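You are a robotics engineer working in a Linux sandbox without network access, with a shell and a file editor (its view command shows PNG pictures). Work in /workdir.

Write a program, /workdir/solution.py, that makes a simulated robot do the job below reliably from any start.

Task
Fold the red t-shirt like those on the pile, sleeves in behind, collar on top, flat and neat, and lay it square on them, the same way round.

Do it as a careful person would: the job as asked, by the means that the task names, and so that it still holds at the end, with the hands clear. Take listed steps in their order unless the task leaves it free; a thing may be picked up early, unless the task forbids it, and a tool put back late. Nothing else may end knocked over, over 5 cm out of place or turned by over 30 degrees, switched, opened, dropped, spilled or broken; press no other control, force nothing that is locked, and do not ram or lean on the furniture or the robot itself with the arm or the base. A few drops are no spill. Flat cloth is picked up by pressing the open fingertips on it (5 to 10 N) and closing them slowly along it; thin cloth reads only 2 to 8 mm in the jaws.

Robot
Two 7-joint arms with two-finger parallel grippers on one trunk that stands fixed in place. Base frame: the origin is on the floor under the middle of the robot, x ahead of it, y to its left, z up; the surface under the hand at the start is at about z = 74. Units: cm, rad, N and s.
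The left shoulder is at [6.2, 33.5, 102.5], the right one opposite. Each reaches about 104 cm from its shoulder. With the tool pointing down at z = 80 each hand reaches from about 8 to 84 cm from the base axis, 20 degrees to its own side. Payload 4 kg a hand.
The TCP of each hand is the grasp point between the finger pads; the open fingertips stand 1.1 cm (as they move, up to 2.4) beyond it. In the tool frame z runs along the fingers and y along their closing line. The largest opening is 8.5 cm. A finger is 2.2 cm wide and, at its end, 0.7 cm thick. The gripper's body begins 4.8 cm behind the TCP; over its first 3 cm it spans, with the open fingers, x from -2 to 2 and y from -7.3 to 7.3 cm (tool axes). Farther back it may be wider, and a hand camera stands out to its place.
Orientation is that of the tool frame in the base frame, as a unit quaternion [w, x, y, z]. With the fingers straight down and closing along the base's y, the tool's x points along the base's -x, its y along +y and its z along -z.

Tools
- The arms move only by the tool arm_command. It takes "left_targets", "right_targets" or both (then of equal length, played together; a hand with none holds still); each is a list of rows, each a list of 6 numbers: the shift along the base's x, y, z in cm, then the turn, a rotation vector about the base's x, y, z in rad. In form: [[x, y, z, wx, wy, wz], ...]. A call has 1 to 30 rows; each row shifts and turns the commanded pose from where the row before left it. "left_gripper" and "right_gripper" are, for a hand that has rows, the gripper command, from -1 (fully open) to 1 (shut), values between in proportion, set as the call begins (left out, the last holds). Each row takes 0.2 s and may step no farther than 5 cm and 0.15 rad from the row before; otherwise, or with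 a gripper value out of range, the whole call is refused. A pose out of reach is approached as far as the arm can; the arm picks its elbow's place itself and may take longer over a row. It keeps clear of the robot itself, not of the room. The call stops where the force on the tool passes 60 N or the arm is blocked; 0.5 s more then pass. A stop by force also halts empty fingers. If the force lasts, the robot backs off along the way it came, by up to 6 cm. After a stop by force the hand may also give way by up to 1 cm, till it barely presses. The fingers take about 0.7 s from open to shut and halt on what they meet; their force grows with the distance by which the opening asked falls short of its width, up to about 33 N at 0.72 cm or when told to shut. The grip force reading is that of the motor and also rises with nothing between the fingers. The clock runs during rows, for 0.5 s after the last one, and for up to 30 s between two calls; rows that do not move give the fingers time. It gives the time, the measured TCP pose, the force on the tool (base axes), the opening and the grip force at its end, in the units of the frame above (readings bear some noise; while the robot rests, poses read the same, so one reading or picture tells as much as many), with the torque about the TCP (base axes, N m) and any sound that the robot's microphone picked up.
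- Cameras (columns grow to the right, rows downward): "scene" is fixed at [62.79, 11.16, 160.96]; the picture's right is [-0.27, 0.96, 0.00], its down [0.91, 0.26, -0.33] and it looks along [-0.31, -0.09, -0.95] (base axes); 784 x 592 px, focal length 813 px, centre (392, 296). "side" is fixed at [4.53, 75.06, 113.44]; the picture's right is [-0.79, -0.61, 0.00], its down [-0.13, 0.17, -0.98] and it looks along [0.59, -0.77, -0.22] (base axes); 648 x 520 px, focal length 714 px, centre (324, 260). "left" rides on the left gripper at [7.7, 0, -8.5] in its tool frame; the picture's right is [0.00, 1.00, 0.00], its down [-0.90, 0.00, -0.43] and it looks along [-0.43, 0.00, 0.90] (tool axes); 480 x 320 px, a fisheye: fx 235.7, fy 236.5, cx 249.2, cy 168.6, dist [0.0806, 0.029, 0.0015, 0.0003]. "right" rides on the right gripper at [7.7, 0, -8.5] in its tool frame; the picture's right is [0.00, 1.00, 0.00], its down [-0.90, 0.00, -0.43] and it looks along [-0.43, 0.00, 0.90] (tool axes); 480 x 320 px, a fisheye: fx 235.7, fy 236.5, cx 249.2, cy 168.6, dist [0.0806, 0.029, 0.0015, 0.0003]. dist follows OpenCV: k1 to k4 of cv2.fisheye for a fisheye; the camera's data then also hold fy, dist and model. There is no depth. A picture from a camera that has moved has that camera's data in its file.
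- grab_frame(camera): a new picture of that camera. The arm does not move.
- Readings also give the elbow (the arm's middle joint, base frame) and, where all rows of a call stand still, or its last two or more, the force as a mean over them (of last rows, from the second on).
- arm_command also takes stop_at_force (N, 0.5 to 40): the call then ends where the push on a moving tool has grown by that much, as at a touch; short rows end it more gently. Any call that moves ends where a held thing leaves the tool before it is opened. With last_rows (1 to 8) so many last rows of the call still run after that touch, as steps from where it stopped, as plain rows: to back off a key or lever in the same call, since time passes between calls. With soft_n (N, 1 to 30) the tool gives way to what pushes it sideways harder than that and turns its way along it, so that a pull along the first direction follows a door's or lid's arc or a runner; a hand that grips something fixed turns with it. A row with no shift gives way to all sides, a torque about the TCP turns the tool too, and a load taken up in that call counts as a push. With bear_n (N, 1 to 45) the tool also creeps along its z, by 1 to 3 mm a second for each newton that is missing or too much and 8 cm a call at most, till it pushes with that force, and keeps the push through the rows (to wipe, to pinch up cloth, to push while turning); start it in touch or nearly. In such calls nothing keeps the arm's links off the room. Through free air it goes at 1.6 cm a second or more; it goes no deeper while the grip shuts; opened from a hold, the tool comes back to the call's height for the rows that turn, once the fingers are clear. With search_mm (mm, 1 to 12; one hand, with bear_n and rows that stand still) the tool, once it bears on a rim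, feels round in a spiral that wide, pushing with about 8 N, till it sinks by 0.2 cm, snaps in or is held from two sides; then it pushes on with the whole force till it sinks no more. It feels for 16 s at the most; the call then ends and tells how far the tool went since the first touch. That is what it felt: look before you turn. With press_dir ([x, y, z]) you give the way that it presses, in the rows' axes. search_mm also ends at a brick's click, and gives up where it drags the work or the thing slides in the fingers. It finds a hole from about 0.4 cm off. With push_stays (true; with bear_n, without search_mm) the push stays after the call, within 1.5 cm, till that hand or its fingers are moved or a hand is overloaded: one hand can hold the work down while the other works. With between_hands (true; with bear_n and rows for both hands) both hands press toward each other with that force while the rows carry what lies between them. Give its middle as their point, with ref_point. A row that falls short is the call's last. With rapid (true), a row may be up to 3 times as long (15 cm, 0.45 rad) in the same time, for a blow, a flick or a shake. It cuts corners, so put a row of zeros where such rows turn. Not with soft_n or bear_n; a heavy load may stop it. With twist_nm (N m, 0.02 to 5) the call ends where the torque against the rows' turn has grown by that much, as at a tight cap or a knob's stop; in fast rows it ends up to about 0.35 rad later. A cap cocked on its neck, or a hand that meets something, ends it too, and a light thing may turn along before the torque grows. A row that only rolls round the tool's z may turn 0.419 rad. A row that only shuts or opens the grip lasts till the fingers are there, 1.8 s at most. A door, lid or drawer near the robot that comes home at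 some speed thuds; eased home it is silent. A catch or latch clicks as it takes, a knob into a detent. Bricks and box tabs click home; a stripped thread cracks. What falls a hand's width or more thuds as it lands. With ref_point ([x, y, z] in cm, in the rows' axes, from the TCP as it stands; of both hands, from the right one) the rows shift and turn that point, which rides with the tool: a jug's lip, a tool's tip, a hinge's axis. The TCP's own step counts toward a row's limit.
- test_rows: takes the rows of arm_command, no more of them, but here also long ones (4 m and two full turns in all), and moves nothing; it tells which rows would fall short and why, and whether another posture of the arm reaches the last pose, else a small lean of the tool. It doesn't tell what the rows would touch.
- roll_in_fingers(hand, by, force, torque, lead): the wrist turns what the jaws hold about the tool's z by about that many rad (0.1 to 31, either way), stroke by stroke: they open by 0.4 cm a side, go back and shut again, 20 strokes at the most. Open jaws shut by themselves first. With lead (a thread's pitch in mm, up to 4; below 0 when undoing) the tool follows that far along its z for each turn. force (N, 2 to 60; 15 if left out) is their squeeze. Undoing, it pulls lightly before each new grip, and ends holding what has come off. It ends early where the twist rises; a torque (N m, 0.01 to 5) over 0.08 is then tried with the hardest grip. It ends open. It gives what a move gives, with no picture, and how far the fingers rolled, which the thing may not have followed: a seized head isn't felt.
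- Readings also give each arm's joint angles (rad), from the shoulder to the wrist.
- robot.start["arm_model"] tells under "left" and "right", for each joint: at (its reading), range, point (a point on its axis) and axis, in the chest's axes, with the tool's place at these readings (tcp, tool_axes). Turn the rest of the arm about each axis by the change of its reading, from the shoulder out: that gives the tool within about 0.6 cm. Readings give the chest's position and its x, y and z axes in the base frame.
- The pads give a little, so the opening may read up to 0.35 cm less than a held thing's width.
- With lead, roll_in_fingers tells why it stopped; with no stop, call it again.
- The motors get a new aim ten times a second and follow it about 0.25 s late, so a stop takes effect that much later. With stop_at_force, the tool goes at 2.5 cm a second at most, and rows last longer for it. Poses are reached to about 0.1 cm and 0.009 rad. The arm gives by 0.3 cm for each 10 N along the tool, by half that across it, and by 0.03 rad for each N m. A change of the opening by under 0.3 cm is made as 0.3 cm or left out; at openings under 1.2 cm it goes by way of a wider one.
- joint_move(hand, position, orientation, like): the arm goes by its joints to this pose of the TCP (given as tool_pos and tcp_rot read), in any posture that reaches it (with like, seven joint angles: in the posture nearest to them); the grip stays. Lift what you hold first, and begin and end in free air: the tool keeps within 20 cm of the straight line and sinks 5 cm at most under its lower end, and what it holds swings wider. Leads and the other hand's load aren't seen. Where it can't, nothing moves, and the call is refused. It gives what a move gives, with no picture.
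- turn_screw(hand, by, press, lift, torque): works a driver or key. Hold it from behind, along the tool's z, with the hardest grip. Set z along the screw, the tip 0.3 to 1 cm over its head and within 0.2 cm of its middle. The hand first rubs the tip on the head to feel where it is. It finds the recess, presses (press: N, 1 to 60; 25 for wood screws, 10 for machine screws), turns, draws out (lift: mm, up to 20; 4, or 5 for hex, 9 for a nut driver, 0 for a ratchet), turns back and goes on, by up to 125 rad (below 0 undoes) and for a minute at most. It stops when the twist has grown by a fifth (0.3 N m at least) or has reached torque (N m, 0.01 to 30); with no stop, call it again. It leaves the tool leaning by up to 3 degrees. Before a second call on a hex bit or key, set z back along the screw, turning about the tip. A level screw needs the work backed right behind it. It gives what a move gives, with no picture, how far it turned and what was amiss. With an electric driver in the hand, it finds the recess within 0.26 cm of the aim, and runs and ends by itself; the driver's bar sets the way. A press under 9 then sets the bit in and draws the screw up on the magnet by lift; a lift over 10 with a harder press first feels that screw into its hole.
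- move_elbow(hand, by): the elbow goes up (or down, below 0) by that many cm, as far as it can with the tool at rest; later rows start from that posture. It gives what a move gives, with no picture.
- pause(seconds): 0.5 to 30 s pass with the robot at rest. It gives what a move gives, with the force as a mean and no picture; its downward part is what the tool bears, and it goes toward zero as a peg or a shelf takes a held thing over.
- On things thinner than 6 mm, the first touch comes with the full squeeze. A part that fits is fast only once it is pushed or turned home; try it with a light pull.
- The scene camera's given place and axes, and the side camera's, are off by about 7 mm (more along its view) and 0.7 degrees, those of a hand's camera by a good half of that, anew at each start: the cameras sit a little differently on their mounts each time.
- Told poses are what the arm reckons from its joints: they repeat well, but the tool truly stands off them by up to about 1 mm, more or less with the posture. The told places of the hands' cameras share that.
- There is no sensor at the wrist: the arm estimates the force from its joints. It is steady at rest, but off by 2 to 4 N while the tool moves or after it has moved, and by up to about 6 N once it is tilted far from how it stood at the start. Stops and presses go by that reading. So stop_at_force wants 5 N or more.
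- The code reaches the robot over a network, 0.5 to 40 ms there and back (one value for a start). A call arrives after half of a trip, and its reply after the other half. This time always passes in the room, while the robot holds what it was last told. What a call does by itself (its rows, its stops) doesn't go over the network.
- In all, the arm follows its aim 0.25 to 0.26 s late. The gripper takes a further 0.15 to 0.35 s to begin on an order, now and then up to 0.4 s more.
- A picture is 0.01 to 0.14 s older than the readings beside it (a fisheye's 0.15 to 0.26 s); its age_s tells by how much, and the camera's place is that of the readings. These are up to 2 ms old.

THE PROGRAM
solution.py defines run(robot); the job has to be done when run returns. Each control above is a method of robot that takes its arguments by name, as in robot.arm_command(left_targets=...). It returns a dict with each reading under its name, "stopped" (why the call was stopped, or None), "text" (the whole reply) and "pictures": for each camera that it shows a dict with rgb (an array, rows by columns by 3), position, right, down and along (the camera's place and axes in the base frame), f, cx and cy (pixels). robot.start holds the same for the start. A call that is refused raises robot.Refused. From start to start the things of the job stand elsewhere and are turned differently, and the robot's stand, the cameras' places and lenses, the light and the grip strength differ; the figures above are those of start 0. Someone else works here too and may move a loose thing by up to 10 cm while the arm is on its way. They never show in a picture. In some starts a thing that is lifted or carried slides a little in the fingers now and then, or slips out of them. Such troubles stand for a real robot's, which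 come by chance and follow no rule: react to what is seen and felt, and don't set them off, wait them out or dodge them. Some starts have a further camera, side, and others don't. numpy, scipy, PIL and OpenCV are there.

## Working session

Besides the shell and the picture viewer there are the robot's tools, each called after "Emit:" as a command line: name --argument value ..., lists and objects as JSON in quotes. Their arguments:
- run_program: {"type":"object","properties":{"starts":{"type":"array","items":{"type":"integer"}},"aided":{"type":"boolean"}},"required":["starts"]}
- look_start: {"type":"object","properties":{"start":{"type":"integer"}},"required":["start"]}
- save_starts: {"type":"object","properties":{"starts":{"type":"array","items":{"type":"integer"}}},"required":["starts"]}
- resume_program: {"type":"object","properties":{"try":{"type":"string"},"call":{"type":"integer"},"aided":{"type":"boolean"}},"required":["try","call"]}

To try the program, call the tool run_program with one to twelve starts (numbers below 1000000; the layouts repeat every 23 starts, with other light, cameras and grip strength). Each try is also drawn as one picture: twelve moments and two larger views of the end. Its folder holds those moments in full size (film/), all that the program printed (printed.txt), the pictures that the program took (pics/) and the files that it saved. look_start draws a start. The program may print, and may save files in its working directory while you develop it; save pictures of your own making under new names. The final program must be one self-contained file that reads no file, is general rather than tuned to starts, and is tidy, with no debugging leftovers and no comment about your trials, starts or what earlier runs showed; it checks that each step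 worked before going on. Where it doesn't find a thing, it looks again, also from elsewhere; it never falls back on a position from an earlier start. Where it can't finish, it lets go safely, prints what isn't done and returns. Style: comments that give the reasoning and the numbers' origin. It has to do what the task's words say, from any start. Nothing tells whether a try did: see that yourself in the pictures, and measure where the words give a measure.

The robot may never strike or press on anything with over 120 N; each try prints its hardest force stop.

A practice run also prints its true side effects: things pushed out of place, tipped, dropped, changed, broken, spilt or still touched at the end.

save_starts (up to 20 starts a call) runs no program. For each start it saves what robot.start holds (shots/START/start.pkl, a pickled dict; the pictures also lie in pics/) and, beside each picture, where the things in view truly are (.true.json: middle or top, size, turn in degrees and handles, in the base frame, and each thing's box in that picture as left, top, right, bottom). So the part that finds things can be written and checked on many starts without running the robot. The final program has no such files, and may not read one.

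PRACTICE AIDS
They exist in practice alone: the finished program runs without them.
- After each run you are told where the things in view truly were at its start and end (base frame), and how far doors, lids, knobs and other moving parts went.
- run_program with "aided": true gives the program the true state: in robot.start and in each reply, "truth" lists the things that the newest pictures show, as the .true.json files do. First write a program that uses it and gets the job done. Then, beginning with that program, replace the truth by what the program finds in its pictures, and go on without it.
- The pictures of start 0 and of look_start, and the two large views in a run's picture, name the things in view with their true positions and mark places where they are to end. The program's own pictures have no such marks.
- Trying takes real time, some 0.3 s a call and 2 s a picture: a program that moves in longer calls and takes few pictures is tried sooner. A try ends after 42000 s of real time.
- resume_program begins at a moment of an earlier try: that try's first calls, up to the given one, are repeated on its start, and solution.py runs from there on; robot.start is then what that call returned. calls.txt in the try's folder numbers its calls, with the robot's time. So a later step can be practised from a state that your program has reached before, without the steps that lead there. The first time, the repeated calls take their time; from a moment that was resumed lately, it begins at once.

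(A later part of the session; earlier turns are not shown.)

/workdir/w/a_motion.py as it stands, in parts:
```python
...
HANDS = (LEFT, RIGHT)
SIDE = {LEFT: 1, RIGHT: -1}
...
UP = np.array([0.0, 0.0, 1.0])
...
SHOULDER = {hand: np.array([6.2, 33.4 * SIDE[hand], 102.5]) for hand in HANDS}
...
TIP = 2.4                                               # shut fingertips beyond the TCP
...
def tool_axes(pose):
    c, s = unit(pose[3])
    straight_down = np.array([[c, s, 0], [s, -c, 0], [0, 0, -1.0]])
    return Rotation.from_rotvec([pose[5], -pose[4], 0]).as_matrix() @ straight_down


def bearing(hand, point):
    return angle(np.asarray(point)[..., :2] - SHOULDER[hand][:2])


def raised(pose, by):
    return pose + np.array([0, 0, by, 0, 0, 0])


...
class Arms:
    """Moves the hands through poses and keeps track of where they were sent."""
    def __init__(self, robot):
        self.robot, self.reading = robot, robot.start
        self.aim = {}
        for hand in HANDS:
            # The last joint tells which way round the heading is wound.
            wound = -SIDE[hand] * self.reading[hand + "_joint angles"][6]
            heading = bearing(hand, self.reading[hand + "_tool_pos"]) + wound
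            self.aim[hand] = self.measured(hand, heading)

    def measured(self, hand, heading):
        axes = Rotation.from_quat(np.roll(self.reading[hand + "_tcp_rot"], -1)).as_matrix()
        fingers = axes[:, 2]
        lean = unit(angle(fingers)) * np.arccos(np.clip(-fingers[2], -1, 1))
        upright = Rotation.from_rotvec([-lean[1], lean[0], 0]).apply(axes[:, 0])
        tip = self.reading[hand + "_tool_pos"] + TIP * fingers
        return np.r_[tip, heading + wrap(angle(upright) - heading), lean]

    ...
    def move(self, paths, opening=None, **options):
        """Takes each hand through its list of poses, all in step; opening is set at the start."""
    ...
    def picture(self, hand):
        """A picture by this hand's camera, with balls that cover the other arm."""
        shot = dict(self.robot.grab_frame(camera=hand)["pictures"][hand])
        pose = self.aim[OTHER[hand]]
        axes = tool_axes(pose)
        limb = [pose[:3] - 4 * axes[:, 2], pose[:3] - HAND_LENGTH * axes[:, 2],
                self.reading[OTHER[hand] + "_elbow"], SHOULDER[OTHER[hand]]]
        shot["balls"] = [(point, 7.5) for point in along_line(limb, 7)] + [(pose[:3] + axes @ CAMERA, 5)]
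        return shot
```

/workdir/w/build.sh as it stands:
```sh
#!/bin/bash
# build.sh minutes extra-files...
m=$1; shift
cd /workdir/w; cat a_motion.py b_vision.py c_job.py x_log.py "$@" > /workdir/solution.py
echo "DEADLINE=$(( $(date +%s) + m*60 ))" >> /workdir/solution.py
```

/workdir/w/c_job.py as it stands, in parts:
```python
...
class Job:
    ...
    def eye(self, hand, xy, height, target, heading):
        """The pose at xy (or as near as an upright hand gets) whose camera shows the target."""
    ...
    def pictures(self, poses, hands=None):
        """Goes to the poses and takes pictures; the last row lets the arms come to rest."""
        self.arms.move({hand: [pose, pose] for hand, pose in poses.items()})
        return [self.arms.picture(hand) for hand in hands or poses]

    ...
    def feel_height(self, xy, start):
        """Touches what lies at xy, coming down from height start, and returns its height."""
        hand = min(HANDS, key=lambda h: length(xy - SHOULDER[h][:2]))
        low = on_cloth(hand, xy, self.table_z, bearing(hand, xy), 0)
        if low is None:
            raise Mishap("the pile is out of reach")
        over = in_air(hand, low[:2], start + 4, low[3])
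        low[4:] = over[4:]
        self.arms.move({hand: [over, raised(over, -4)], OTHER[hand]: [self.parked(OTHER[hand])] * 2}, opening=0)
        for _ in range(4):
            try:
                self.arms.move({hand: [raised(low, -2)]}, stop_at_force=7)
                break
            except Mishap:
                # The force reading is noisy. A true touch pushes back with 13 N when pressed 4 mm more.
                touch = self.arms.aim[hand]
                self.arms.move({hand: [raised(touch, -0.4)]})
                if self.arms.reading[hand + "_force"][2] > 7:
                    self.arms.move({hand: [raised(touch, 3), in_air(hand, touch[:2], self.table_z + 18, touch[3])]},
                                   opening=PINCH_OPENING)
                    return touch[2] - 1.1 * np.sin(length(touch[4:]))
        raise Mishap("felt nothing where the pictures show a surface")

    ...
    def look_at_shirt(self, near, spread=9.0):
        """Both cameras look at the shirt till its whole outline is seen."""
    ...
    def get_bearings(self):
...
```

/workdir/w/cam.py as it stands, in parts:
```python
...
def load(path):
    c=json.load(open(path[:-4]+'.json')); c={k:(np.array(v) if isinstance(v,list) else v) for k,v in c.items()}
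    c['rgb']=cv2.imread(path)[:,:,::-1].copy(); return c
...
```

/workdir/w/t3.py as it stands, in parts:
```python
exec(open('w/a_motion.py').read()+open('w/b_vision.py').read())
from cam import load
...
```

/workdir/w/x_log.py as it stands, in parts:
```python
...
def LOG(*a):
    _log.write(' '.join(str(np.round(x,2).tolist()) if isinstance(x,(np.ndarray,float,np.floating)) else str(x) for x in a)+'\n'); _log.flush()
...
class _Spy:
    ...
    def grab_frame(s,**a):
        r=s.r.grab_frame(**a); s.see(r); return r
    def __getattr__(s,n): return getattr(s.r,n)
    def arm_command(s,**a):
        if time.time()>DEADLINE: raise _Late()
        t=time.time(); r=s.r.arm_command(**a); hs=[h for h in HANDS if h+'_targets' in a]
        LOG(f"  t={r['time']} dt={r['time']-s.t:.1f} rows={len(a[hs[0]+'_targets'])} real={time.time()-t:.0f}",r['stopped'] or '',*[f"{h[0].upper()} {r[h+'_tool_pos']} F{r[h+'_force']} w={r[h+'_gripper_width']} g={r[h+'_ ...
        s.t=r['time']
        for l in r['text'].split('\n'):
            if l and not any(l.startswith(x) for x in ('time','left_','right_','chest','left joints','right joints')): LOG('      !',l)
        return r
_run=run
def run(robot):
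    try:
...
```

```bash
cd /workdir; python3 - <<'EOF'
import pickle,json
s=pickle.load(open('shots/3/start.pkl','rb'))
print(json.dumps(s['arm_model']['left']))
print(json.dumps(s['arm_model']['right']))
print([k for k in s]); print(s['left_joint angles'],s['right_joint angles'])
EOF
grep -h '^  t=' runs/010_start18/log.txt | sed -n 22,200p | cut -c1-170
```

```text
{"at": [2.40873, -0.79639, 1.47376, 1.59366, 0.79378, 1.62263, 2.21779], "range": [[-3.05433, 3.05433], [-2.19911, 2.19911], [-3.05433, 3.05433], [0.03491, 2.53073], [-3.05433, 3.05433], [-2.04204, 2.04204], [-3.05433, 3.05433]], "point": [[6.0, 33.0, -12.84], [6.36, 32.6, 0.0], [17.96, 42.19, 14.71], [28.77, 52.0, 29.88], [40.97, 35.16, 31.44], [47.35, 26.72, 32.0], [47.36, 26.7, 15.26]], "axis": [[0.0, 0.0, -1.0], [0.6691, -0.7432, 0.0], [0.5313, 0.4783, 0.6993], [0.5821, 0.3937, -0.7115], [0.6032, -0.7958, 0.0532], [0.7969, 0.6041, 0.0007], [0.0013, -0.0007, -1.0]], "slides": [false, false, false, false, false, false, false], "tcp": [47.38, 26.69, 1.05], "tool_axes": [[-1.0, -0.0017, -0.0013], [-0.0017, 1.0, -0.0007], [0.0013, -0.0007, -1.0]]}
{"at": [-0.14294, 0.31294, -0.78435, 1.45735, 0.22044, 1.46154, 2.50141], "range": [[-3.05433, 3.05433], [-2.19911, 2.19911], [-3.05433, 3.05433], [0.03491, 2.53073], [-3.05433, 3.05433], [-2.04204, 2.04204], [-3.05433, 3.05433]], "point": [[6.0, -33.0, -12.84], [5.92, -33.53, 0.0], [12.24, -35.09, 20.02], [18.29, -35.5, 40.17], [34.54, -22.61, 38.04], [42.97, -16.3, 36.89], [42.96, -16.28, 20.15]], "axis": [[0.0, 0.0, 1.0], [0.1425, 0.9898, 0.0], [-0.3046, 0.0439, -0.9515], [-0.5644, 0.7964, 0.2174], [-0.7968, -0.5943, 0.1087], [-0.5979, 0.8016, 0.0001], [-0.0003, -0.0003, 1.0]], "slides": [false, false, false, false, false, false, false], "tcp": [42.97, -16.27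, 5.94], "tool_axes": [[-1.0, -0.0007, -0.0003], [-0.0007, 1.0, 0.0003], [0.0003, 0.0003, -1.0]]}
['stopped', 'text', 'time', 'left_tool_pos', 'left_tcp_rot', 'left_force', 'left_moment', 'left_gripper_width', 'left_gripper_force', 'left_joint angles', 'left_elbow', 'right_tool_pos', 'right_tcp_rot', 'right_force', 'right_moment', 'right_gripper_width', 'right_gripper_force', 'right_joint angles', 'right_elbow', 'chest position', 'chest axes', 'pictures', 'arm_model']
[2.409, -0.796, 1.473, 1.593, 0.794, 1.623, 2.218] [-0.143, 0.312, -0.784, 1.457, 0.22, 1.461, 2.501]
  t=57.3 dt=5.1 rows=23 real=232  L [51.55, 22.83, 86.27] F[-0.8, 0.7, -1.2] w=0.41 g=40.1
  t=59.9 dt=2.6 rows=7 real=100  L [52.32, 29.78, 86.32] F[0.2, 0.0, -0.4] w=0.41 g=39.5 R [42.08, -11.79, 100.22] F[-0.5, 2.6, 1.4] w=3.0 g=0.0
  t=61.4 dt=1.5 rows=4 real=50  R [40.79, -6.24, 83.2] F[-0.5, -0.2, 2.0] w=3.0 g=0.1
  t=62.5 dt=1.1 rows=3 real=40  R [40.89, -6.36, 76.54] F[0.0, 0.4, 7.1] w=3.05 g=1.1
  t=64.2 dt=1.7 rows=4 real=77  R [41.05, -6.26, 76.66] F[-0.1, 0.3, 9.4] w=0.24 g=39.2
  t=66.9 dt=2.7 rows=10 real=104  L [43.17, 29.54, 112.45] F[-1.6, -0.1, -0.8] w=0.41 g=40.3 R [39.08, -9.92, 112.3] F[-0.3, 0.9, 0.3] w=0.24 g=39.5
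  t=69.8 dt=2.9 rows=12 real=99  L [77.91, 26.09, 78.07] F[-1.9, 0.7, 0.3] w=0.41 g=39.7 R [73.91, -13.46, 77.92] F[-0.1, 1.9, 1.3] w=0.24 g=39.8
  t=72.4 dt=2.6 rows=4 real=42  L [77.75, 26.19, 89.88] F[-1.2, 1.1, 0.1] w=3.48 g=0.0 R [73.7, -13.47, 89.82] F[-1.9, 1.0, 1.1] w=3.53 g=0.0
  t=74.9 dt=2.5 rows=9 real=6  L [50.18, 20.99, 114.0] F[0.4, 0.2, 0.1] w=3.48 g=0.0 R [48.26, -8.83, 113.85] F[-2.2, 5.8, 1.8] w=3.53 g=0.0
  t=76.5 dt=1.6 rows=4 real=4  L [51.26, 20.78, 114.26] F[-0.4, 0.9, -0.5] w=3.48 g=0.0 R [49.19, -8.62, 114.18] F[-1.4, 3.2, 1.9] w=3.53 g=0.1
  t=79.0 dt=2.5 rows=9 real=6  L [79.91, 25.31, 83.47] F[0.5, 0.0, -0.2] w=3.0 g=0.0 R [48.2, -1.0, 83.18] F[0.6, 1.3, 0.9] w=3.05 g=0.0
  t=80.2 dt=1.2 rows=3 real=17  L [80.09, 25.27, 76.43] F[-1.1, 1.0, 0.1] w=3.0 g=0.5 R [48.25, -1.0, 76.5] F[-1.0, 1.4, 7.5] w=3.05 g=0.4
  t=86.3 dt=6.1 rows=4 real=213  L [80.07, 25.31, 76.5] F[-0.5, -0.4, 2.8] w=0.31 g=13.5 R [48.31, -1.0, 76.59] F[1.6, 2.5, 5.8] w=0.36 g=15.2
  t=90.1 dt=3.8 rows=13 real=96  L [43.37, 30.26, 112.35] F[-1.3, 1.7, -1.2] w=0.29 g=13.1 R [39.1, -10.58, 112.29] F[1.8, 2.6, 1.8] w=0.36 g=15.0
  t=94.0 dt=3.9 rows=12 real=108  L [78.02, 26.74, 77.98] F[-0.7, 0.4, -0.9] w=0.29 g=13.1 R [73.82, -14.08, 77.9] F[-1.1, 2.1, 0.6] w=0.36 g=14.6
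  t=96.8 dt=2.8 rows=4 real=44  L [77.73, 26.81, 89.89] F[-1.1, 0.6, -0.4] w=3.48 g=0.1 R [73.65, -14.12, 89.75] F[-0.3, 2.0, 0.4] w=3.55 g=0.1
  t=100.4 dt=3.6 rows=12 real=8  L [50.3, 20.97, 114.08] F[0.6, -0.3, 0.6] w=3.48 g=0.1 R [48.3, -8.82, 113.86] F[-1.3, 5.1, 1.3] w=3.55 g=0.0
  t=101.9 dt=1.5 rows=4 real=3  L [51.24, 20.76, 114.28] F[0.0, 1.0, -1.3] w=3.48 g=0.0 R [49.25, -8.62, 114.13] F[-2.1, 1.4, 2.3] w=3.55 g=0.0
  t=105.3 dt=3.4 rows=11 real=8  L [51.45, 23.42, 83.38] F[-0.4, -0.1, -0.5] w=3.0 g=0.0 R [45.98, -1.14, 83.22] F[-0.7, 0.6, 2.1] w=2.95 g=0.0
  t=106.4 dt=1.1 rows=3 real=16  L [51.53, 23.4, 76.61] F[-1.7, 2.5, 4.6] w=3.0 g=0.1 R [45.97, -1.09, 76.54] F[-0.6, 0.6, 8.0] w=2.95 g=1.0
  t=112.5 dt=6.1 rows=4 real=183  L [51.69, 23.37, 76.63] F[0.1, 0.5, 4.6] w=0.36 g=39.7 R [46.08, -0.97, 76.62] F[-1.6, 0.7, 8.5] w=0.36 g=11.1
  t=117.8 dt=5.3 rows=22 real=165  L [71.42, 37.06, 119.18] F[-0.1, -1.3, -1.4] w=0.36 g=39.8 R [88.89, 17.6, 117.86] F[-2.6, 8.8, 1.3] w=0.31 g=9.3
  t=122.5 dt=4.7 rows=19 real=112  L [38.98, 2.66, 77.24] F[-0.6, 0.6, 0.2] w=0.36 g=39.5 R [57.46, -15.6, 77.08] F[-0.6, 3.0, 1.8] w=0.24 g=6.4
  t=125.2 dt=2.7 rows=4 real=31  L [38.99, 2.65, 89.13] F[0.1, 0.6, -1.3] w=3.55 g=0.0 R [57.49, -15.52, 89.12] F[1.0, 1.5, 1.1] w=3.55 g=0.1
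  t=129.5 dt=4.3 rows=19 real=9  L [52.33, 20.85, 114.08] F[-0.6, 0.9, 1.0] w=3.55 g=0.1 R [48.6, -9.59, 113.82] F[-2.3, 5.6, 0.7] w=3.55 g=0.1
  t=130.9 dt=1.4 rows=4 real=3  L [53.28, 20.65, 114.27] F[0.2, 0.9, 0.6] w=3.55 g=0.0 R [49.53, -9.37, 114.23] F[-2.3, 3.6, 2.0] w=3.55 g=0.1
  t=133.4 dt=2.5 rows=8 real=6  L [66.42, 23.38, 88.31] F[0.1, 0.0, -1.3] w=3.55 g=0.1 R [32.23, -33.56, 110.29] F[-0.1, 1.0, 1.3] w=3.55 g=0.0
  t=136.6 dt=3.2 rows=9 real=6  L [63.86, 26.91, 83.37] F[-0.5, 0.2, -0.9] w=3.05 g=0.2 R [40.44, 0.68, 83.25] F[-0.2, 1.2, 1.7] w=3.05 g=0.1
  t=137.7 dt=1.1 rows=3 real=12  L [63.9, 26.94, 76.55] F[-0.1, 0.4, 2.1] w=3.05 g=0.2 R [40.47, 0.72, 76.72] F[-1.2, 0.9, 12.4] w=3.05 g=0.6
  t=139.6 dt=1.9 rows=4 real=48  L [63.94, 26.78, 76.62] F[0.1, 0.4, 1.8] w=0.31 g=40.1 R [40.52, 0.72, 76.73] F[-0.1, 1.3, 8.7] w=0.17 g=39.5
  t=142.9 dt=3.3 rows=14 real=81  L [63.78, 26.96, 77.13] F[-0.6, 0.5, 0.2] w=0.31 g=39.6 R [40.4, 0.74, 77.09] F[0.2, 1.6, 1.0] w=0.17 g=39.6
  t=145.6 dt=2.7 rows=4 real=31  L [63.88, 27.06, 89.02] F[-0.3, 0.9, -0.2] w=3.53 g=0.2 R [40.48, 0.68, 89.04] F[-0.1, 0.3, 1.7] w=3.48 g=0.0
  t=148.3 dt=2.7 rows=7 real=8  L [50.16, 21.68, 114.06] F[-0.1, 0.3, 1.0] w=3.53 g=0.1 R [47.98, -8.38, 113.92] F[-1.9, 5.6, 1.9] w=3.48 g=0.0
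  t=149.6 dt=1.3 rows=4 real=3  L [51.17, 21.5, 114.32] F[-0.2, 2.1, 0.3] w=3.53 g=0.1 R [48.87, -8.17, 114.21] F[-1.3, 3.8, 2.2] w=3.48 g=0.2
  t=152.2 dt=2.6 rows=9 real=6  L [78.01, 18.58, 83.56] F[0.3, 0.2, 0.7] w=3.05 g=0.1 R [54.29, -11.15, 83.26] F[0.9, 1.6, 2.7] w=2.95 g=0.2
  t=153.3 dt=1.1 rows=3 real=18  L [78.15, 18.52, 76.6] F[-0.7, 1.3, 0.6] w=3.05 g=0.1 R [54.31, -11.13, 76.59] F[0.5, 0.0, 7.7] w=2.95 g=0.1
  t=159.4 dt=6.1 rows=4 real=162  L [78.2, 18.47, 76.69] F[-0.2, 0.3, 3.0] w=0.31 g=8.9 R [54.38, -11.0, 76.64] F[-0.8, 3.2, 8.6] w=0.31 g=7.8
  t=162.7 dt=3.3 rows=14 real=81  L [78.17, 18.57, 77.25] F[-1.1, 1.2, 0.0] w=0.31 g=8.3 R [54.32, -11.22, 77.08] F[-1.2, 1.3, 1.8] w=0.29 g=6.5
  t=165.3 dt=2.6 rows=4 real=34  L [77.91, 18.62, 89.08] F[-0.5, -0.7, -0.3] w=3.53 g=0.0 R [54.3, -11.18, 88.9] F[0.2, -0.2, -0.2] w=3.48 g=0.1
  t=168.5 dt=3.2 rows=9 real=8  L [49.19, 22.62, 114.02] F[1.5, 1.2, -0.4] w=3.53 g=0.0 R [47.4, -7.43, 113.89] F[-2.7, 5.9, 2.5] w=3.48 g=0.1
  t=169.8 dt=1.3 rows=4 real=3  L [50.17, 22.51, 114.28] F[0.0, 2.0, 0.3] w=3.53 g=0.1 R [48.27, -7.26, 114.2] F[-0.2, 3.8, 2.1] w=3.48 g=0.1
  t=172.8 dt=3.0 rows=10 real=6  L [32.46, 33.33, 110.33] F[-0.1, 1.1, 0.0] w=3.53 g=0.2 R [56.89, -46.93, 105.24] F[0.1, 1.7, 1.2] w=3.48 g=0.1
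  t=173.9 dt=1.1 rows=3 real=2  L [32.47, 33.35, 110.32] F[-0.6, 0.5, 0.3] w=3.53 g=0.1 R [58.79, -39.08, 105.25] F[-0.8, 2.6, 1.5] w=3.48 g=0.1
  t=178.4 dt=4.5 rows=20 real=7  L [32.47, 33.34, 110.32] F[0.1, -0.4, 0.5] w=3.53 g=0.1 R [58.24, -26.76, 105.27] F[1.2, 1.8, -0.4] w=3.48 g=0.0
  t=179.6 dt=1.2 rows=3 real=3  L [32.48, 33.31, 110.33] F[0.9, 0.2, -0.6] w=3.53 g=0.1 R [59.07, -34.75, 105.27] F[1.3, 1.6, 0.5] w=3.48 g=0.1
  t=183.0 dt=3.4 rows=9 real=8  L [53.19, 12.53, 83.76] F[-0.4, 0.9, -0.2] w=3.0 g=0.1 R [64.21, 2.03, 83.54] F[0.1, 1.6, -0.2] w=3.0 g=0.1
  t=184.4 dt=1.4 rows=3 real=17  L [53.21, 12.52, 76.95] F[1.1, 1.4, 3.5] w=3.0 g=0.9 R [64.3, 2.06, 76.76] F[0.8, 1.3, 4.5] w=3.0 g=0.1
  t=190.5 dt=6.1 rows=4 real=196  L [53.31, 12.54, 76.99] F[0.6, 1.9, 3.9] w=0.48 g=12.6 R [64.4, 2.11, 76.77] F[0.4, 2.9, 5.1] w=0.29 g=6.3
  t=195.2 dt=4.7 rows=17 real=102  L [67.38, -23.54, 104.76] F[0.5, 1.8, 0.1] w=0.43 g=11.4 R [73.56, -37.82, 104.55] F[-0.4, 1.8, 1.9] w=0.24 g=6.0
  t=198.4 dt=3.2 rows=10 real=82  L [46.58, -33.96, 81.92] F[0.3, 1.3, 0.8] w=0.43 g=10.9 R [52.98, -48.11, 81.54] F[-1.0, 1.3, 0.6] w=0.29 g=5.7
  t=201.1 dt=2.7 rows=4 real=44  L [46.53, -34.15, 93.85] F[-0.3, 3.3, 1.8] w=3.55 g=0.0 R [52.88, -47.98, 93.38] F[-0.5, 2.1, 2.0] w=3.48 g=0.1
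  t=205.9 dt=4.8 rows=18 real=9  L [32.41, 33.36, 110.3] F[-0.3, 0.6, 0.0] w=3.55 g=0.0 R [56.81, -47.01, 108.29] F[-1.2, 1.4, 1.1] w=3.48 g=0.0
  t=207.2 dt=1.3 rows=3 real=3  L [32.41, 33.34, 110.31] F[-1.1, 1.3, -0.2] w=3.55 g=0.1 R [58.69, -39.22, 108.28] F[-0.8, 1.4, 2.2] w=3.48 g=0.0
  t=211.7 dt=4.5 rows=20 real=9  L [32.42, 33.33, 110.31] F[-1.1, 0.3, -0.9] w=3.55 g=0.0 R [58.13, -26.94, 108.25] F[0.3, 1.1, -0.2] w=3.48 g=0.1
  t=212.8 dt=1.1 rows=3 real=2  L [32.42, 33.33, 110.31] F[0.0, 2.3, -0.9] w=3.55 g=0.0 R [58.95, -34.85, 108.23] F[0.2, 1.4, 0.1] w=3.48 g=0.1
```

```bash
cd /workdir; python3 - <<'EOF'
import pickle,json,os,numpy as np
for n in sorted(int(x) for x in os.listdir('shots')):
    s=pickle.load(open(f'shots/{n}/start.pkl','rb'))
    print(n,'L',np.round(s['left_joint angles'],1).tolist(),np.round(s['left_tool_pos']).tolist(),'R',np.round(s['right_joint angles'],1).tolist(),np.round(s['right_tool_pos']).tolist(),np.round(s['chest position'],1).tolist())
EOF
ls runs/*/pics 2>/dev/null | head; du -sh runs shots
```

```text
0 L [0.3, 0.6, 0.8, 1.4, -0.4, 1.3, -2.7] [56.0, 40.0, 100.0] R [0.7, 0.3, -0.1, 1.5, 0.0, 1.3, 2.4] [38.0, -3.0, 102.0] [-0.0, -0.0, 102.5]
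1 L [-1.7, -0.5, -0.8, 1.9, -0.3, 1.6, -2.2] [26.0, 38.0, 108.0] R [0.8, 0.4, 0.0, 1.3, -0.0, 1.4, 2.3] [38.0, 2.0, 106.0] [0.0, -0.0, 102.5]
2 L [0.1, 0.6, -0.6, 1.3, 0.3, 1.4, 2.5] [53.0, 12.0, 101.0] R [-0.6, 0.6, -1.3, 1.6, 0.6, 1.4, 2.4] [48.0, -26.0, 102.0] [0.0, -0.0, 102.5]
3 L [2.4, -0.8, 1.5, 1.6, 0.8, 1.6, 2.2] [47.0, 27.0, 104.0] R [-0.1, 0.3, -0.8, 1.5, 0.2, 1.5, 2.5] [43.0, -16.0, 108.0] [0.0, -0.0, 102.5]
4 L [-0.1, 0.3, -0.4, 1.4, 0.1, 1.4, 2.9] [48.0, 26.0, 108.0] R [0.1, 0.4, -0.6, 1.4, 0.2, 1.4, 2.4] [45.0, -11.0, 105.0] [-0.0, -0.0, 102.5]
5 L [-0.8, 0.5, -1.3, 1.5, 0.4, 1.5, 2.6] [45.0, 30.0, 107.0] R [-0.1, 0.5, -0.8, 1.3, 0.4, 1.4, 2.5] [51.0, -18.0, 104.0] [-0.0, 0.0, 102.5]
6 L [-0.1, 0.3, -0.4, 1.4, 0.1, 1.4, 2.8] [48.0, 25.0, 108.0] R [0.0, 0.6, -0.6, 1.3, 0.3, 1.4, 2.5] [53.0, -14.0, 101.0] [0.0, -0.0, 102.5]
7 L [0.1, 0.3, -0.5, 1.4, 0.2, 1.4, 2.5] [44.0, 13.0, 107.0] R [0.5, 0.5, 1.1, 1.4, -0.4, 1.5, -2.6] [52.0, -38.0, 105.0] [0.0, -0.0, 102.5]
8 L [0.6, 0.4, 1.1, 1.4, -0.4, 1.5, -2.6] [49.0, 40.0, 108.0] R [0.1, 0.6, -0.6, 1.3, 0.3, 1.4, 2.5] [53.0, -12.0, 101.0] [0.0, 0.0, 102.5]
9 L [-0.4, 0.5, -1.0, 1.5, 0.4, 1.3, 2.5] [49.0, 23.0, 101.0] R [-0.3, 0.5, -1.0, 1.4, 0.4, 1.5, 2.5] [50.0, -22.0, 105.0] [-0.0, -0.0, 102.5]
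10 L [-0.1, 0.3, -0.7, 1.4, 0.2, 1.5, 2.5] [44.0, 15.0, 108.0] R [-0.5, 0.5, -1.1, 1.5, 0.5, 1.4, 2.5] [49.0, -24.0, 102.0] [0.0, -0.0, 102.5]
11 L [-0.0, 0.5, -0.6, 1.3, 0.3, 1.4, 2.5] [52.0, 16.0, 103.0] R [-0.3, 0.3, -0.9, 1.5, 0.3, 1.5, 2.5] [42.0, -18.0, 109.0] [-0.0, -0.0, 102.5]
12 L [0.4, 0.4, -0.3, 1.3, 0.1, 1.5, 2.5] [45.0, 8.0, 107.0] R [0.3, 0.4, 0.8, 1.6, -0.3, 1.3, -2.6] [46.0, -45.0, 101.0] [0.0, -0.0, 102.5]
13 L [0.5, 0.4, -0.4, 1.4, 0.2, 1.4, 2.2] [38.0, 0.0, 105.0] R [0.5, 0.3, 1.1, 1.6, -0.2, 1.5, -2.5] [42.0, -47.0, 108.0] [-0.0, -0.0, 102.5]
14 L [0.6, 0.2, 1.0, 1.5, -0.2, 1.5, -2.7] [44.0, 40.0, 110.0] R [0.4, 0.4, -0.3, 1.3, 0.1, 1.5, 2.5] [45.0, -8.0, 107.0] [-0.0, -0.0, 102.5]
15 L [2.3, -0.8, 1.4, 1.6, 0.8, 1.7, 2.2] [46.0, 28.0, 106.0] R [0.2, 0.3, -0.5, 1.4, 0.2, 1.5, 2.5] [44.0, -12.0, 108.0] [0.0, -0.0, 102.5]
16 L [0.3, 0.6, -0.4, 1.0, 0.2, 1.6, 2.5] [54.0, 7.0, 106.0] R [-0.6, 0.6, -1.1, 1.5, 0.5, 1.4, 2.6] [49.0, -31.0, 102.0] [-0.0, -0.0, 102.5]
17 L [0.6, 0.5, 1.2, 1.4, -0.5, 1.5, -2.6] [51.0, 37.0, 106.0] R [-0.0, 0.6, -0.7, 1.3, 0.4, 1.3, 2.5] [53.0, -14.0, 100.0] [0.0, -0.0, 102.5]
18 L [0.1, 0.6, -0.6, 1.2, 0.3, 1.4, 2.5] [53.0, 11.0, 102.0] R [-0.7, 0.5, -1.4, 1.4, 0.5, 1.6, 2.5] [46.0, -28.0, 109.0] [-0.0, -0.0, 102.5]
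19 L [0.2, 0.3, 0.8, 1.5, -0.2, 1.5, -2.6] [45.0, 47.0, 108.0] R [0.9, 0.4, 0.0, 1.2, -0.0, 1.5, 2.3] [37.0, 5.0, 108.0] [0.0, 0.0, 102.5]
20 L [-0.3, 0.4, -0.7, 1.5, 0.3, 1.3, 2.7] [48.0, 25.0, 102.0] R [-0.2, 0.6, -0.8, 1.4, 0.4, 1.4, 2.5] [51.0, -18.0, 102.0] [0.0, -0.0, 102.5]
21 L [-0.2, 0.5, -0.7, 1.4, 0.4, 1.3, 2.5] [51.0, 19.0, 101.0] R [-0.3, 0.5, -0.9, 1.4, 0.4, 1.4, 2.5] [50.0, -21.0, 104.0] [-0.0, 0.0, 102.5]
22 L [-0.2, 0.4, -0.5, 1.6, 0.2, 1.3, 2.8] [49.0, 24.0, 101.0] R [-0.2, 0.3, -0.8, 1.5, 0.2, 1.4, 2.5] [43.0, -17.0, 106.0] [-0.0, 0.0, 102.5]
26 L [-0.3, 0.6, -1.0, 1.4, 0.4, 1.4, 2.5] [51.0, 20.0, 104.0] R [0.0, 0.3, -0.6, 1.4, 0.2, 1.5, 2.6] [43.0, -15.0, 110.0] [0.0, 0.0, 102.5]
49 L [-0.1, 0.3, -0.4, 1.5, 0.1, 1.4, 2.9] [48.0, 26.0, 107.0] R [-0.3, 0.5, -1.0, 1.3, 0.4, 1.5, 2.5] [51.0, -20.0, 105.0] [0.0, -0.0, 102.5]
72 L [-0.6, 0.6, -1.3, 1.4, 0.6, 1.5, 2.5] [50.0, 29.0, 106.0] R [-0.4, 0.6, -1.1, 1.4, 0.5, 1.5, 2.4] [50.0, -22.0, 104.0] [0.0, -0.0, 102.5]
95 L [-0.4, 0.5, -0.7, 1.4, 0.4, 1.3, 2.8] [54.0, 32.0, 100.0] R [-0.3, 0.3, -0.8, 1.5, 0.2, 1.4, 2.6] [42.0, -19.0, 108.0] [0.0, 0.0, 102.5]
118 L [-0.3, 0.4, -0.8, 1.6, 0.3, 1.3, 2.7] [48.0, 25.0, 100.0] R [-0.1, 0.5, -0.7, 1.3, 0.3, 1.4, 2.5] [52.0, -16.0, 103.0] [0.0, 0.0, 102.5]
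141 L [-0.1, 0.3, -0.7, 1.5, 0.2, 1.5, 2.6] [43.0, 16.0, 109.0] R [0.1, 0.3, -0.6, 1.4, 0.2, 1.5, 2.5] [44.0, -14.0, 108.0] [-0.0, -0.0, 102.5]
164 L [-0.3, 0.2, -0.7, 1.6, 0.1, 1.4, 2.7] [40.0, 23.0, 109.0] R [-0.1, 0.5, -0.7, 1.3, 0.3, 1.4, 2.5] [52.0, -16.0, 103.0] [0.0, 0.0, 102.5]
187 L [-0.1, 0.4, -0.5, 1.4, 0.2, 1.4, 2.8] [49.0, 23.0, 106.0] R [-0.5, 0.6, -1.1, 1.5, 0.5, 1.4, 2.5] [49.0, -23.0, 104.0] [-0.0, -0.0, 102.5]
210 L [-0.6, 0.5, -1.4, 1.5, 0.5, 1.6, 2.3] [41.0, 20.0, 110.0] R [-0.3, 0.6, -1.0, 1.4, 0.5, 1.4, 2.5] [51.0, -20.0, 102.0] [-0.0, 0.0, 102.5]
233 L [-0.1, 0.2, -0.5, 1.5, 0.1, 1.4, 2.7] [42.0, 19.0, 109.0] R [-0.3, 0.5, -1.0, 1.4, 0.4, 1.5, 2.5] [50.0, -22.0, 105.0] [0.0, 0.0, 102.5]
256 L [-0.2, 0.4, -0.6, 1.5, 0.3, 1.3, 2.6] [50.0, 21.0, 102.0] R [-0.2, 0.3, -0.8, 1.6, 0.2, 1.4, 2.5] [42.0, -18.0, 107.0] [0.0, -0.0, 102.5]
91M	runs
160M	shots
```

```bash
cd /workdir; python3 - <<'EOF'
import re
p='w/a_motion.py'; s=open(p).read()
s=s.replace('''        self.aim = {}
        for hand in HANDS:
            # The last joint tells which way round the heading is wound.
            wound = -SIDE[hand] * self.reading[hand + "_joint angles"][6]
            heading = bearing(hand, self.reading[hand + "_tool_pos"]) + wound
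            self.aim[hand] = self.measured(hand, heading)
''','''        self.aim = {hand: self.unwound(hand) for hand in HANDS}
        self.mount = {hand: np.zeros(6) for hand in HANDS}

    def unwound(self, hand):
        """The measured pose; the last joint tells which way round its heading is wound."""
        wound = -SIDE[hand] * self.reading[hand + "_joint angles"][6]
        return self.measured(hand, bearing(hand, self.reading[hand + "_tool_pos"]) + wound)

    def untangle(self):
        """An arm whose shoulder is turned round backward soon meets its limits: turn it forward."""
        for hand in HANDS:
            if abs(self.reading[hand + "_joint angles"][0]) > 1.5:
                pose = np.r_[SHOULDER[hand] + (40, 0, 4), 0, 0, 0]
                turn = np.roll(Rotation.from_matrix(tool_axes(pose)).as_quat(), 1)
                self.reading = self.robot.joint_move(hand=hand, position=(pose[:3] + TIP * UP).tolist(),
                                                     orientation=turn.tolist(), like=[0, 0.35, 0, 1.45, 0, 1.4, 0])
                self.aim[hand] = self.unwound(hand)
''')
s=s.replace('''        shot = dict(self.robot.grab_frame(camera=hand)["pictures"][hand])
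''','''        shot = dict(self.robot.grab_frame(camera=hand)["pictures"][hand], hand=hand)
''')
open(p,'w').write(s)
p='w/c_job.py'; s=open(p).read()
s=s.replace('''                # The force reading is noisy. A true touch pushes back with 13 N when pressed 4 mm more.
                touch = self.arms.aim[hand]
                self.arms.move({hand: [raised(touch, -0.4)]})
                if self.arms.reading[hand + "_force"][2] > 7:
''','''                # The force reading is noisy. After a true touch the hand can't go 4 mm deeper.
                touch = self.arms.aim[hand]
                self.arms.move({hand: [raised(touch, -0.4)]})
                if self.arms.measured(hand, touch[3])[2] > touch[2] - 0.2:
''')
open(p,'w').write(s)
p='w/x_log.py'; s=open(p).read()
s=s.replace('''g={r[h+'_gripper_force']}" for h in hs])''','''g={r[h+'_gripper_force']} J{np.round(r[h+'_joint angles'],1).tolist()}".replace(', ',',') for h in hs])''')
s=s.replace('''    def __getattr__(s,n): return getattr(s.r,n)
''','''    def __getattr__(s,n): return getattr(s.r,n)
    def joint_move(s,**a):
        r=s.r.joint_move(**a); h=a['hand']; LOG('joint_move',r['time'],r['stopped'],r[h+'_tool_pos'],r[h+'_joint angles']); s.t=r['time']; return r
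''')
s=s.replace('''            if l and not any(l.startswith(x) for x in ('time','left_','right_','chest','left joints','right joints')): LOG('      !',l)
''','''            if l and not any(l.startswith(x) for x in ('time','left_','right_','chest','left joints','right joints')): LOG('      !',l)
        if 'out of reach' in r['text']: LOG('      !!',r['text'].replace('\\n',' | '))
''')
open(p,'w').write(s)
EOF
cat > w/x_cal.py <<'EOF'

import pickle
def main(robot):
    job=Job(robot); keep=[]; f=Arms.picture
    def g(self,hand):
        s=f(self,hand); s['tag']=tag[0]; keep.append(s); return s
    Arms.picture=g; tag=['survey']
    try:
        job.arms.untangle()
        job.get_bearings()
        for height in (38,20):
            for heading in (1.4,-1.4):
                tag[0]='cal%d'%height
                poses={h:job.eye(h,np.array([54.,20*SIDE[h]]),height,np.array([54.,14*SIDE[h]]),heading*SIDE[h]) for h in HANDS}
                job.pictures(poses)
        tag[0]='shirt'; job.look_at_shirt(job.shirt.middle)
    finally:
        pickle.dump(dict(shots=keep,truth=_truth,table=(job.table.place,job.table.long,job.table.wide),z=job.table_z,top=job.pile_top),open('cal.pkl','wb'))
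EOF
w/build.sh 20 x_cal.py; python3 w/mock2.py 6 2>&1 | tail -3
```

```text
<run_path>.Mishap: felt nothing where the pictures show a surface

6 st 0 aw 0 stretch=59.4@0 -near=-29.21@0 j6=1.84@0 -low=-7.5@0 -gap=-29.67@0 j7=1.66@0 outside=-24.27@0
```

Emit:
run_program --starts '[1,3,15,6,18,9,13,19,2,22,0,14]' --aided true

```text
start 1: the program ran to its end; ended at 65 s after 44 calls; force stops 0; side effects: none; picture: runs/011_start1/film.png
truly, at the start (base frame, cm): red t-shirt middle [65.7, 30.4, 76.6], its own corners (two of the hem, then the upper outer ends) [[67.6, 30.2, 74.1], [62.9, 34.9, 74.1], [59.8, 37.9, 74.5], [74.0, 25.0, 74.1]], the middle of its top edge [62.8, 41.5, 74.1], 24% lying open; folded teal t-shirt middle [66.9, -8.0, 77.1], turned -75.0 degrees; folded grey t-shirt middle [67.9, -6.8, 75.0], turned -77.0 degrees
truly, at the end (base frame, cm): red t-shirt middle [65.7, 30.4, 76.6], its own corners (two of the hem, then the upper outer ends) [[67.6, 30.2, 74.1], [62.9, 34.9, 74.1], [59.8, 37.9, 74.5], [74.0, 25.0, 74.1]], the middle of its top edge [62.8, 41.5, 74.1], 24% lying open; folded teal t-shirt middle [66.9, -8.1, 77.1], turned -75.0 degrees

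start 3: the program ran to its end; ended at 69 s after 48 calls; force stops 0; side effects: none; picture: runs/011_start3/film.png
truly, at the start (base frame, cm): red t-shirt middle [51.0, -0.8, 76.6], its own corners (two of the hem, then the upper outer ends) [[52.8, -1.4, 74.1], [49.3, 4.3, 74.1], [47.1, 7.8, 74.5], [57.8, -8.0, 74.1]], the middle of its top edge [50.8, 10.7, 74.1], 24% lying open; folded teal t-shirt middle [47.5, -30.7, 77.1], turned -92.0 degrees; folded grey t-shirt middle [48.5, -30.6, 75.0], turned -95.0 degrees
truly, at the end (base frame, cm): red t-shirt middle [51.0, -0.8, 76.6], its own corners (two of the hem, then the upper outer ends) [[52.8, -1.4, 74.1], [49.3, 4.3, 74.1], [47.1, 7.8, 74.5], [57.8, -8.0, 74.1]], the middle of its top edge [50.8, 10.7, 74.1], 24% lying open; folded teal t-shirt middle [47.5, -30.7, 77.1], turned -92.0 degrees; folded grey t-shirt middle [48.5, -30.6, 75.0], turned -95.0 degrees

start 15: the program ran to its end; ended at 69 s after 46 calls; force stops 0; side effects: none; picture: runs/011_start15/film.png
truly, at the start (base frame, cm): red t-shirt middle [59.9, 17.1, 76.6], its own corners (two of the hem, then the upper outer ends) [[61.8, 16.7, 74.1], [57.6, 21.9, 74.1], [55.0, 25.2, 74.5], [67.5, 10.7, 74.1]], the middle of its top edge [58.3, 28.5, 74.1], 24% lying open; folded teal t-shirt middle [43.6, -25.9, 77.1], turned -82.0 degrees; folded grey t-shirt middle [44.8, -24.9, 75.0], turned -85.0 degrees
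truly, at the end (base frame, cm): red t-shirt middle [59.9, 17.1, 76.6], its own corners (two of the hem, then the upper outer ends) [[61.8, 16.7, 74.1], [57.6, 21.9, 74.1], [55.0, 25.2, 74.5], [67.5, 10.7, 74.1]], the middle of its top edge [58.3, 28.5, 74.1], 24% lying open; folded teal t-shirt middle [43.6, -25.9, 77.1], turned -82.0 degrees; folded grey t-shirt middle [44.8, -24.9, 75.0], turned -84.0 degrees

start 6: the program ran to its end; ended at 56 s after 43 calls; force stops 0; side effects: none; picture: runs/011_start6/film.png
truly, at the start (base frame, cm): red t-shirt middle [56.3, 5.4, 76.6], its own corners (two of the hem, then the upper outer ends) [[58.1, 4.8, 74.1], [54.4, 10.4, 74.1], [52.1, 13.9, 74.5], [63.3, -1.7, 74.1]], the middle of its top edge [55.7, 16.8, 74.1], 24% lying open; folded teal t-shirt middle [48.2, -31.2, 77.1], turned -61.0 degrees; folded grey t-shirt middle [48.9, -30.7, 75.0], turned -64.0 degrees
truly, at the end (base frame, cm): red t-shirt middle [56.3, 5.4, 76.6], its own corners (two of the hem, then the upper outer ends) [[58.1, 4.8, 74.1], [54.4, 10.4, 74.1], [52.1, 13.9, 74.5], [63.3, -1.7, 74.1]], the middle of its top edge [55.7, 16.8, 74.1], 24% lying open; folded teal t-shirt middle [48.2, -31.2, 77.1], turned -61.0 degrees; folded grey t-shirt middle [48.9, -30.7, 75.0], turned -64.0 degrees

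start 18: the program ran to its end; ended at 61 s after 45 calls; force stops 0; side effects: none; picture: runs/011_start18/film.png
truly, at the start (base frame, cm): red t-shirt middle [62.3, -3.7, 76.6], its own corners (two of the hem, then the upper outer ends) [[64.2, -4.0, 74.1], [59.7, 0.9, 74.1], [56.8, 4.0, 74.5], [70.3, -9.5, 74.1]], the middle of its top edge [59.9, 7.5, 74.1], 24% lying open; folded teal t-shirt middle [58.9, -37.6, 77.1], turned -61.0 degrees; folded grey t-shirt middle [59.5, -37.1, 75.0], turned -63.0 degrees
truly, at the end (base frame, cm): red t-shirt middle [62.3, -3.7, 76.6], its own corners (two of the hem, then the upper outer ends) [[64.2, -4.0, 74.1], [59.7, 0.9, 74.1], [56.8, 4.0, 74.5], [70.3, -9.5, 74.1]], the middle of its top edge [59.9, 7.5, 74.1], 24% lying open; folded teal t-shirt middle [58.9, -37.6, 77.1], turned -61.0 degrees; folded grey t-shirt middle [59.5, -37.1, 75.0], turned -63.0 degrees

start 9: the program ran to its end; ended at 59 s after 45 calls; force stops 0; side effects: none; picture: runs/011_start9/film.png
truly, at the start (base frame, cm): red t-shirt middle [63.3, -2.2, 76.6], its own corners (two of the hem, then the upper outer ends) [[64.7, -3.5, 74.1], [63.8, 3.2, 74.1], [63.2, 7.3, 74.5], [66.5, -11.5, 74.1]], the middle of its top edge [67.8, 8.4, 74.1], 24% lying open; folded teal t-shirt middle [53.1, -34.7, 77.1], turned -102.0 degrees; folded grey t-shirt middle [54.1, -34.8, 75.0], turned -105.0 degrees
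truly, at the end (base frame, cm): red t-shirt middle [63.3, -2.2, 76.6], its own corners (two of the hem, then the upper outer ends) [[64.7, -3.5, 74.1], [63.8, 3.2, 74.1], [63.2, 7.3, 74.5], [66.5, -11.5, 74.1]], the middle of its top edge [67.8, 8.4, 74.1], 24% lying open; folded teal t-shirt middle [53.1, -34.7, 77.1], turned -102.0 degrees; folded grey t-shirt middle [54.1, -34.8, 75.0], turned -105.0 degrees

start 13: the program ran to its end; ended at 59 s after 43 calls; force stops 0; side effects: none; picture: runs/011_start13/film.png
truly, at the start (base frame, cm): red t-shirt middle [67.9, -39.7, 76.6], its own corners (two of the hem, then the upper outer ends) [[68.9, -41.3, 74.1], [69.9, -34.7, 74.1], [70.4, -30.5, 74.5], [68.4, -49.5, 74.1]], the middle of its top edge [75.1, -30.7, 74.1], 24% lying open; folded teal t-shirt middle [48.9, -61.2, 77.1], turned -134.0 degrees; folded grey t-shirt middle [49.9, -61.6, 75.0], turned -136.0 degrees
truly, at the end (base frame, cm): red t-shirt middle [67.9, -39.7, 76.6], its own corners (two of the hem, then the upper outer ends) [[68.9, -41.3, 74.1], [69.9, -34.7, 74.1], [70.4, -30.5, 74.5], [68.4, -49.5, 74.1]], the middle of its top edge [75.1, -30.7, 74.1], 24% lying open; folded teal t-shirt middle [48.9, -61.2, 77.1], turned -134.0 degrees; folded grey t-shirt middle [49.9, -61.6, 75.0], turned -137.0 degrees

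start 19: the program ran to its end; ended at 60 s after 43 calls; force stops 0; side effects: none; picture: runs/011_start19/film.png
truly, at the start (base frame, cm): red t-shirt middle [63.6, 45.0, 76.6], its own corners (two of the hem, then the upper outer ends) [[65.1, 43.8, 74.1], [63.5, 50.3, 74.1], [62.4, 54.4, 74.5], [67.9, 36.1, 74.1]], the middle of its top edge [66.8, 56.0, 74.1], 24% lying open; folded teal t-shirt middle [68.7, -0.6, 77.1], turned -58.0 degrees
truly, at the end (base frame, cm): red t-shirt middle [63.6, 45.0, 76.6], its own corners (two of the hem, then the upper outer ends) [[65.1, 43.8, 74.1], [63.5, 50.3, 74.1], [62.4, 54.4, 74.5], [67.9, 36.1, 74.1]], the middle of its top edge [66.8, 56.0, 74.1], 24% lying open

start 2: the program ran to its end; ended at 62 s after 45 calls; force stops 0; side effects: none; picture: runs/011_start2/film.png
truly, at the start (base frame, cm): red t-shirt middle [62.7, -6.1, 76.6], its own corners (two of the hem, then the upper outer ends) [[64.2, -7.4, 74.1], [62.9, -0.8, 74.1], [62.1, 3.3, 74.5], [66.5, -15.3, 74.1]], the middle of its top edge [66.6, 4.7, 74.1], 24% lying open; folded teal t-shirt middle [67.1, -50.0, 77.1], turned -123.0 degrees; folded grey t-shirt middle [68.0, -49.8, 75.0], turned -125.0 degrees
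truly, at the end (base frame, cm): red t-shirt middle [62.7, -6.1, 76.6], its own corners (two of the hem, then the upper outer ends) [[64.2, -7.4, 74.1], [62.9, -0.8, 74.1], [62.1, 3.3, 74.5], [66.5, -15.3, 74.1]], the middle of its top edge [66.6, 4.7, 74.1], 24% lying open

start 22: the program ran to its end; ended at 58 s after 43 calls; force stops 0; side effects: none; picture: runs/011_start22/film.png
truly, at the start (base frame, cm): red t-shirt middle [68.4, -6.9, 76.6], its own corners (two of the hem, then the upper outer ends) [[70.0, -7.9, 74.1], [67.9, -1.6, 74.1], [66.5, 2.4, 74.5], [73.3, -15.5, 74.1]], the middle of its top edge [70.7, 4.3, 74.1], 24% lying open
truly, at the end (base frame, cm): red t-shirt middle [68.4, -6.9, 76.6], its own corners (two of the hem, then the upper outer ends) [[70.0, -7.9, 74.1], [67.9, -1.6, 74.1], [66.5, 2.4, 74.5], [73.3, -15.5, 74.1]], the middle of its top edge [70.7, 4.3, 74.1], 24% lying open; folded teal t-shirt middle [76.6, -31.4, 77.1], turned -88.0 degrees

start 0: the program ran to its end; ended at 57 s after 43 calls; force stops 0; side effects: none; picture: runs/011_start0/film.png
truly, at the start (base frame, cm): red t-shirt middle [53.6, 7.7, 76.6], its own corners (two of the hem, then the upper outer ends) [[55.2, 6.7, 74.1], [53.0, 13.0, 74.1], [51.5, 17.0, 74.5], [58.7, -0.7, 74.1]], the middle of its top edge [55.7, 19.0, 74.1], 24% lying open; folded teal t-shirt middle [58.7, -20.1, 77.1], turned -97.0 degrees; folded grey t-shirt middle [59.6, -20.5, 75.0], turned -100.0 degrees
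truly, at the end (base frame, cm): red t-shirt middle [53.6, 7.7, 76.6], its own corners (two of the hem, then the upper outer ends) [[55.2, 6.7, 74.1], [53.0, 13.0, 74.1], [51.5, 17.0, 74.5], [58.7, -0.7, 74.1]], the middle of its top edge [55.7, 19.0, 74.1], 24% lying open; folded teal t-shirt middle [58.7, -20.1, 77.1], turned -97.0 degrees; folded grey t-shirt middle [59.7, -20.5, 75.0], turned -100.0 degrees

start 14: the program ran to its end; ended at 60 s after 43 calls; force stops 0; side effects: none; picture: runs/011_start14/film.png
truly, at the start (base frame, cm): red t-shirt middle [57.7, 12.2, 76.6], its own corners (two of the hem, then the upper outer ends) [[59.4, 11.3, 74.1], [56.8, 17.5, 74.1], [55.1, 21.3, 74.5], [63.3, 4.1, 74.1]], the middle of its top edge [59.2, 23.6, 74.1], 24% lying open; folded teal t-shirt middle [65.1, -16.2, 77.1], turned -122.0 degrees; folded grey t-shirt middle [65.9, -16.0, 75.0], turned -125.0 degrees
truly, at the end (base frame, cm): red t-shirt middle [57.7, 12.2, 76.6], its own corners (two of the hem, then the upper outer ends) [[59.4, 11.3, 74.1], [56.8, 17.5, 74.1], [55.1, 21.3, 74.5], [63.3, 4.1, 74.1]], the middle of its top edge [59.2, 23.6, 74.1], 24% lying open; folded teal t-shirt middle [65.1, -16.2, 77.1], turned -122.0 degrees; folded grey t-shirt middle [65.9, -16.0, 75.0], turned -125.0 degrees
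```

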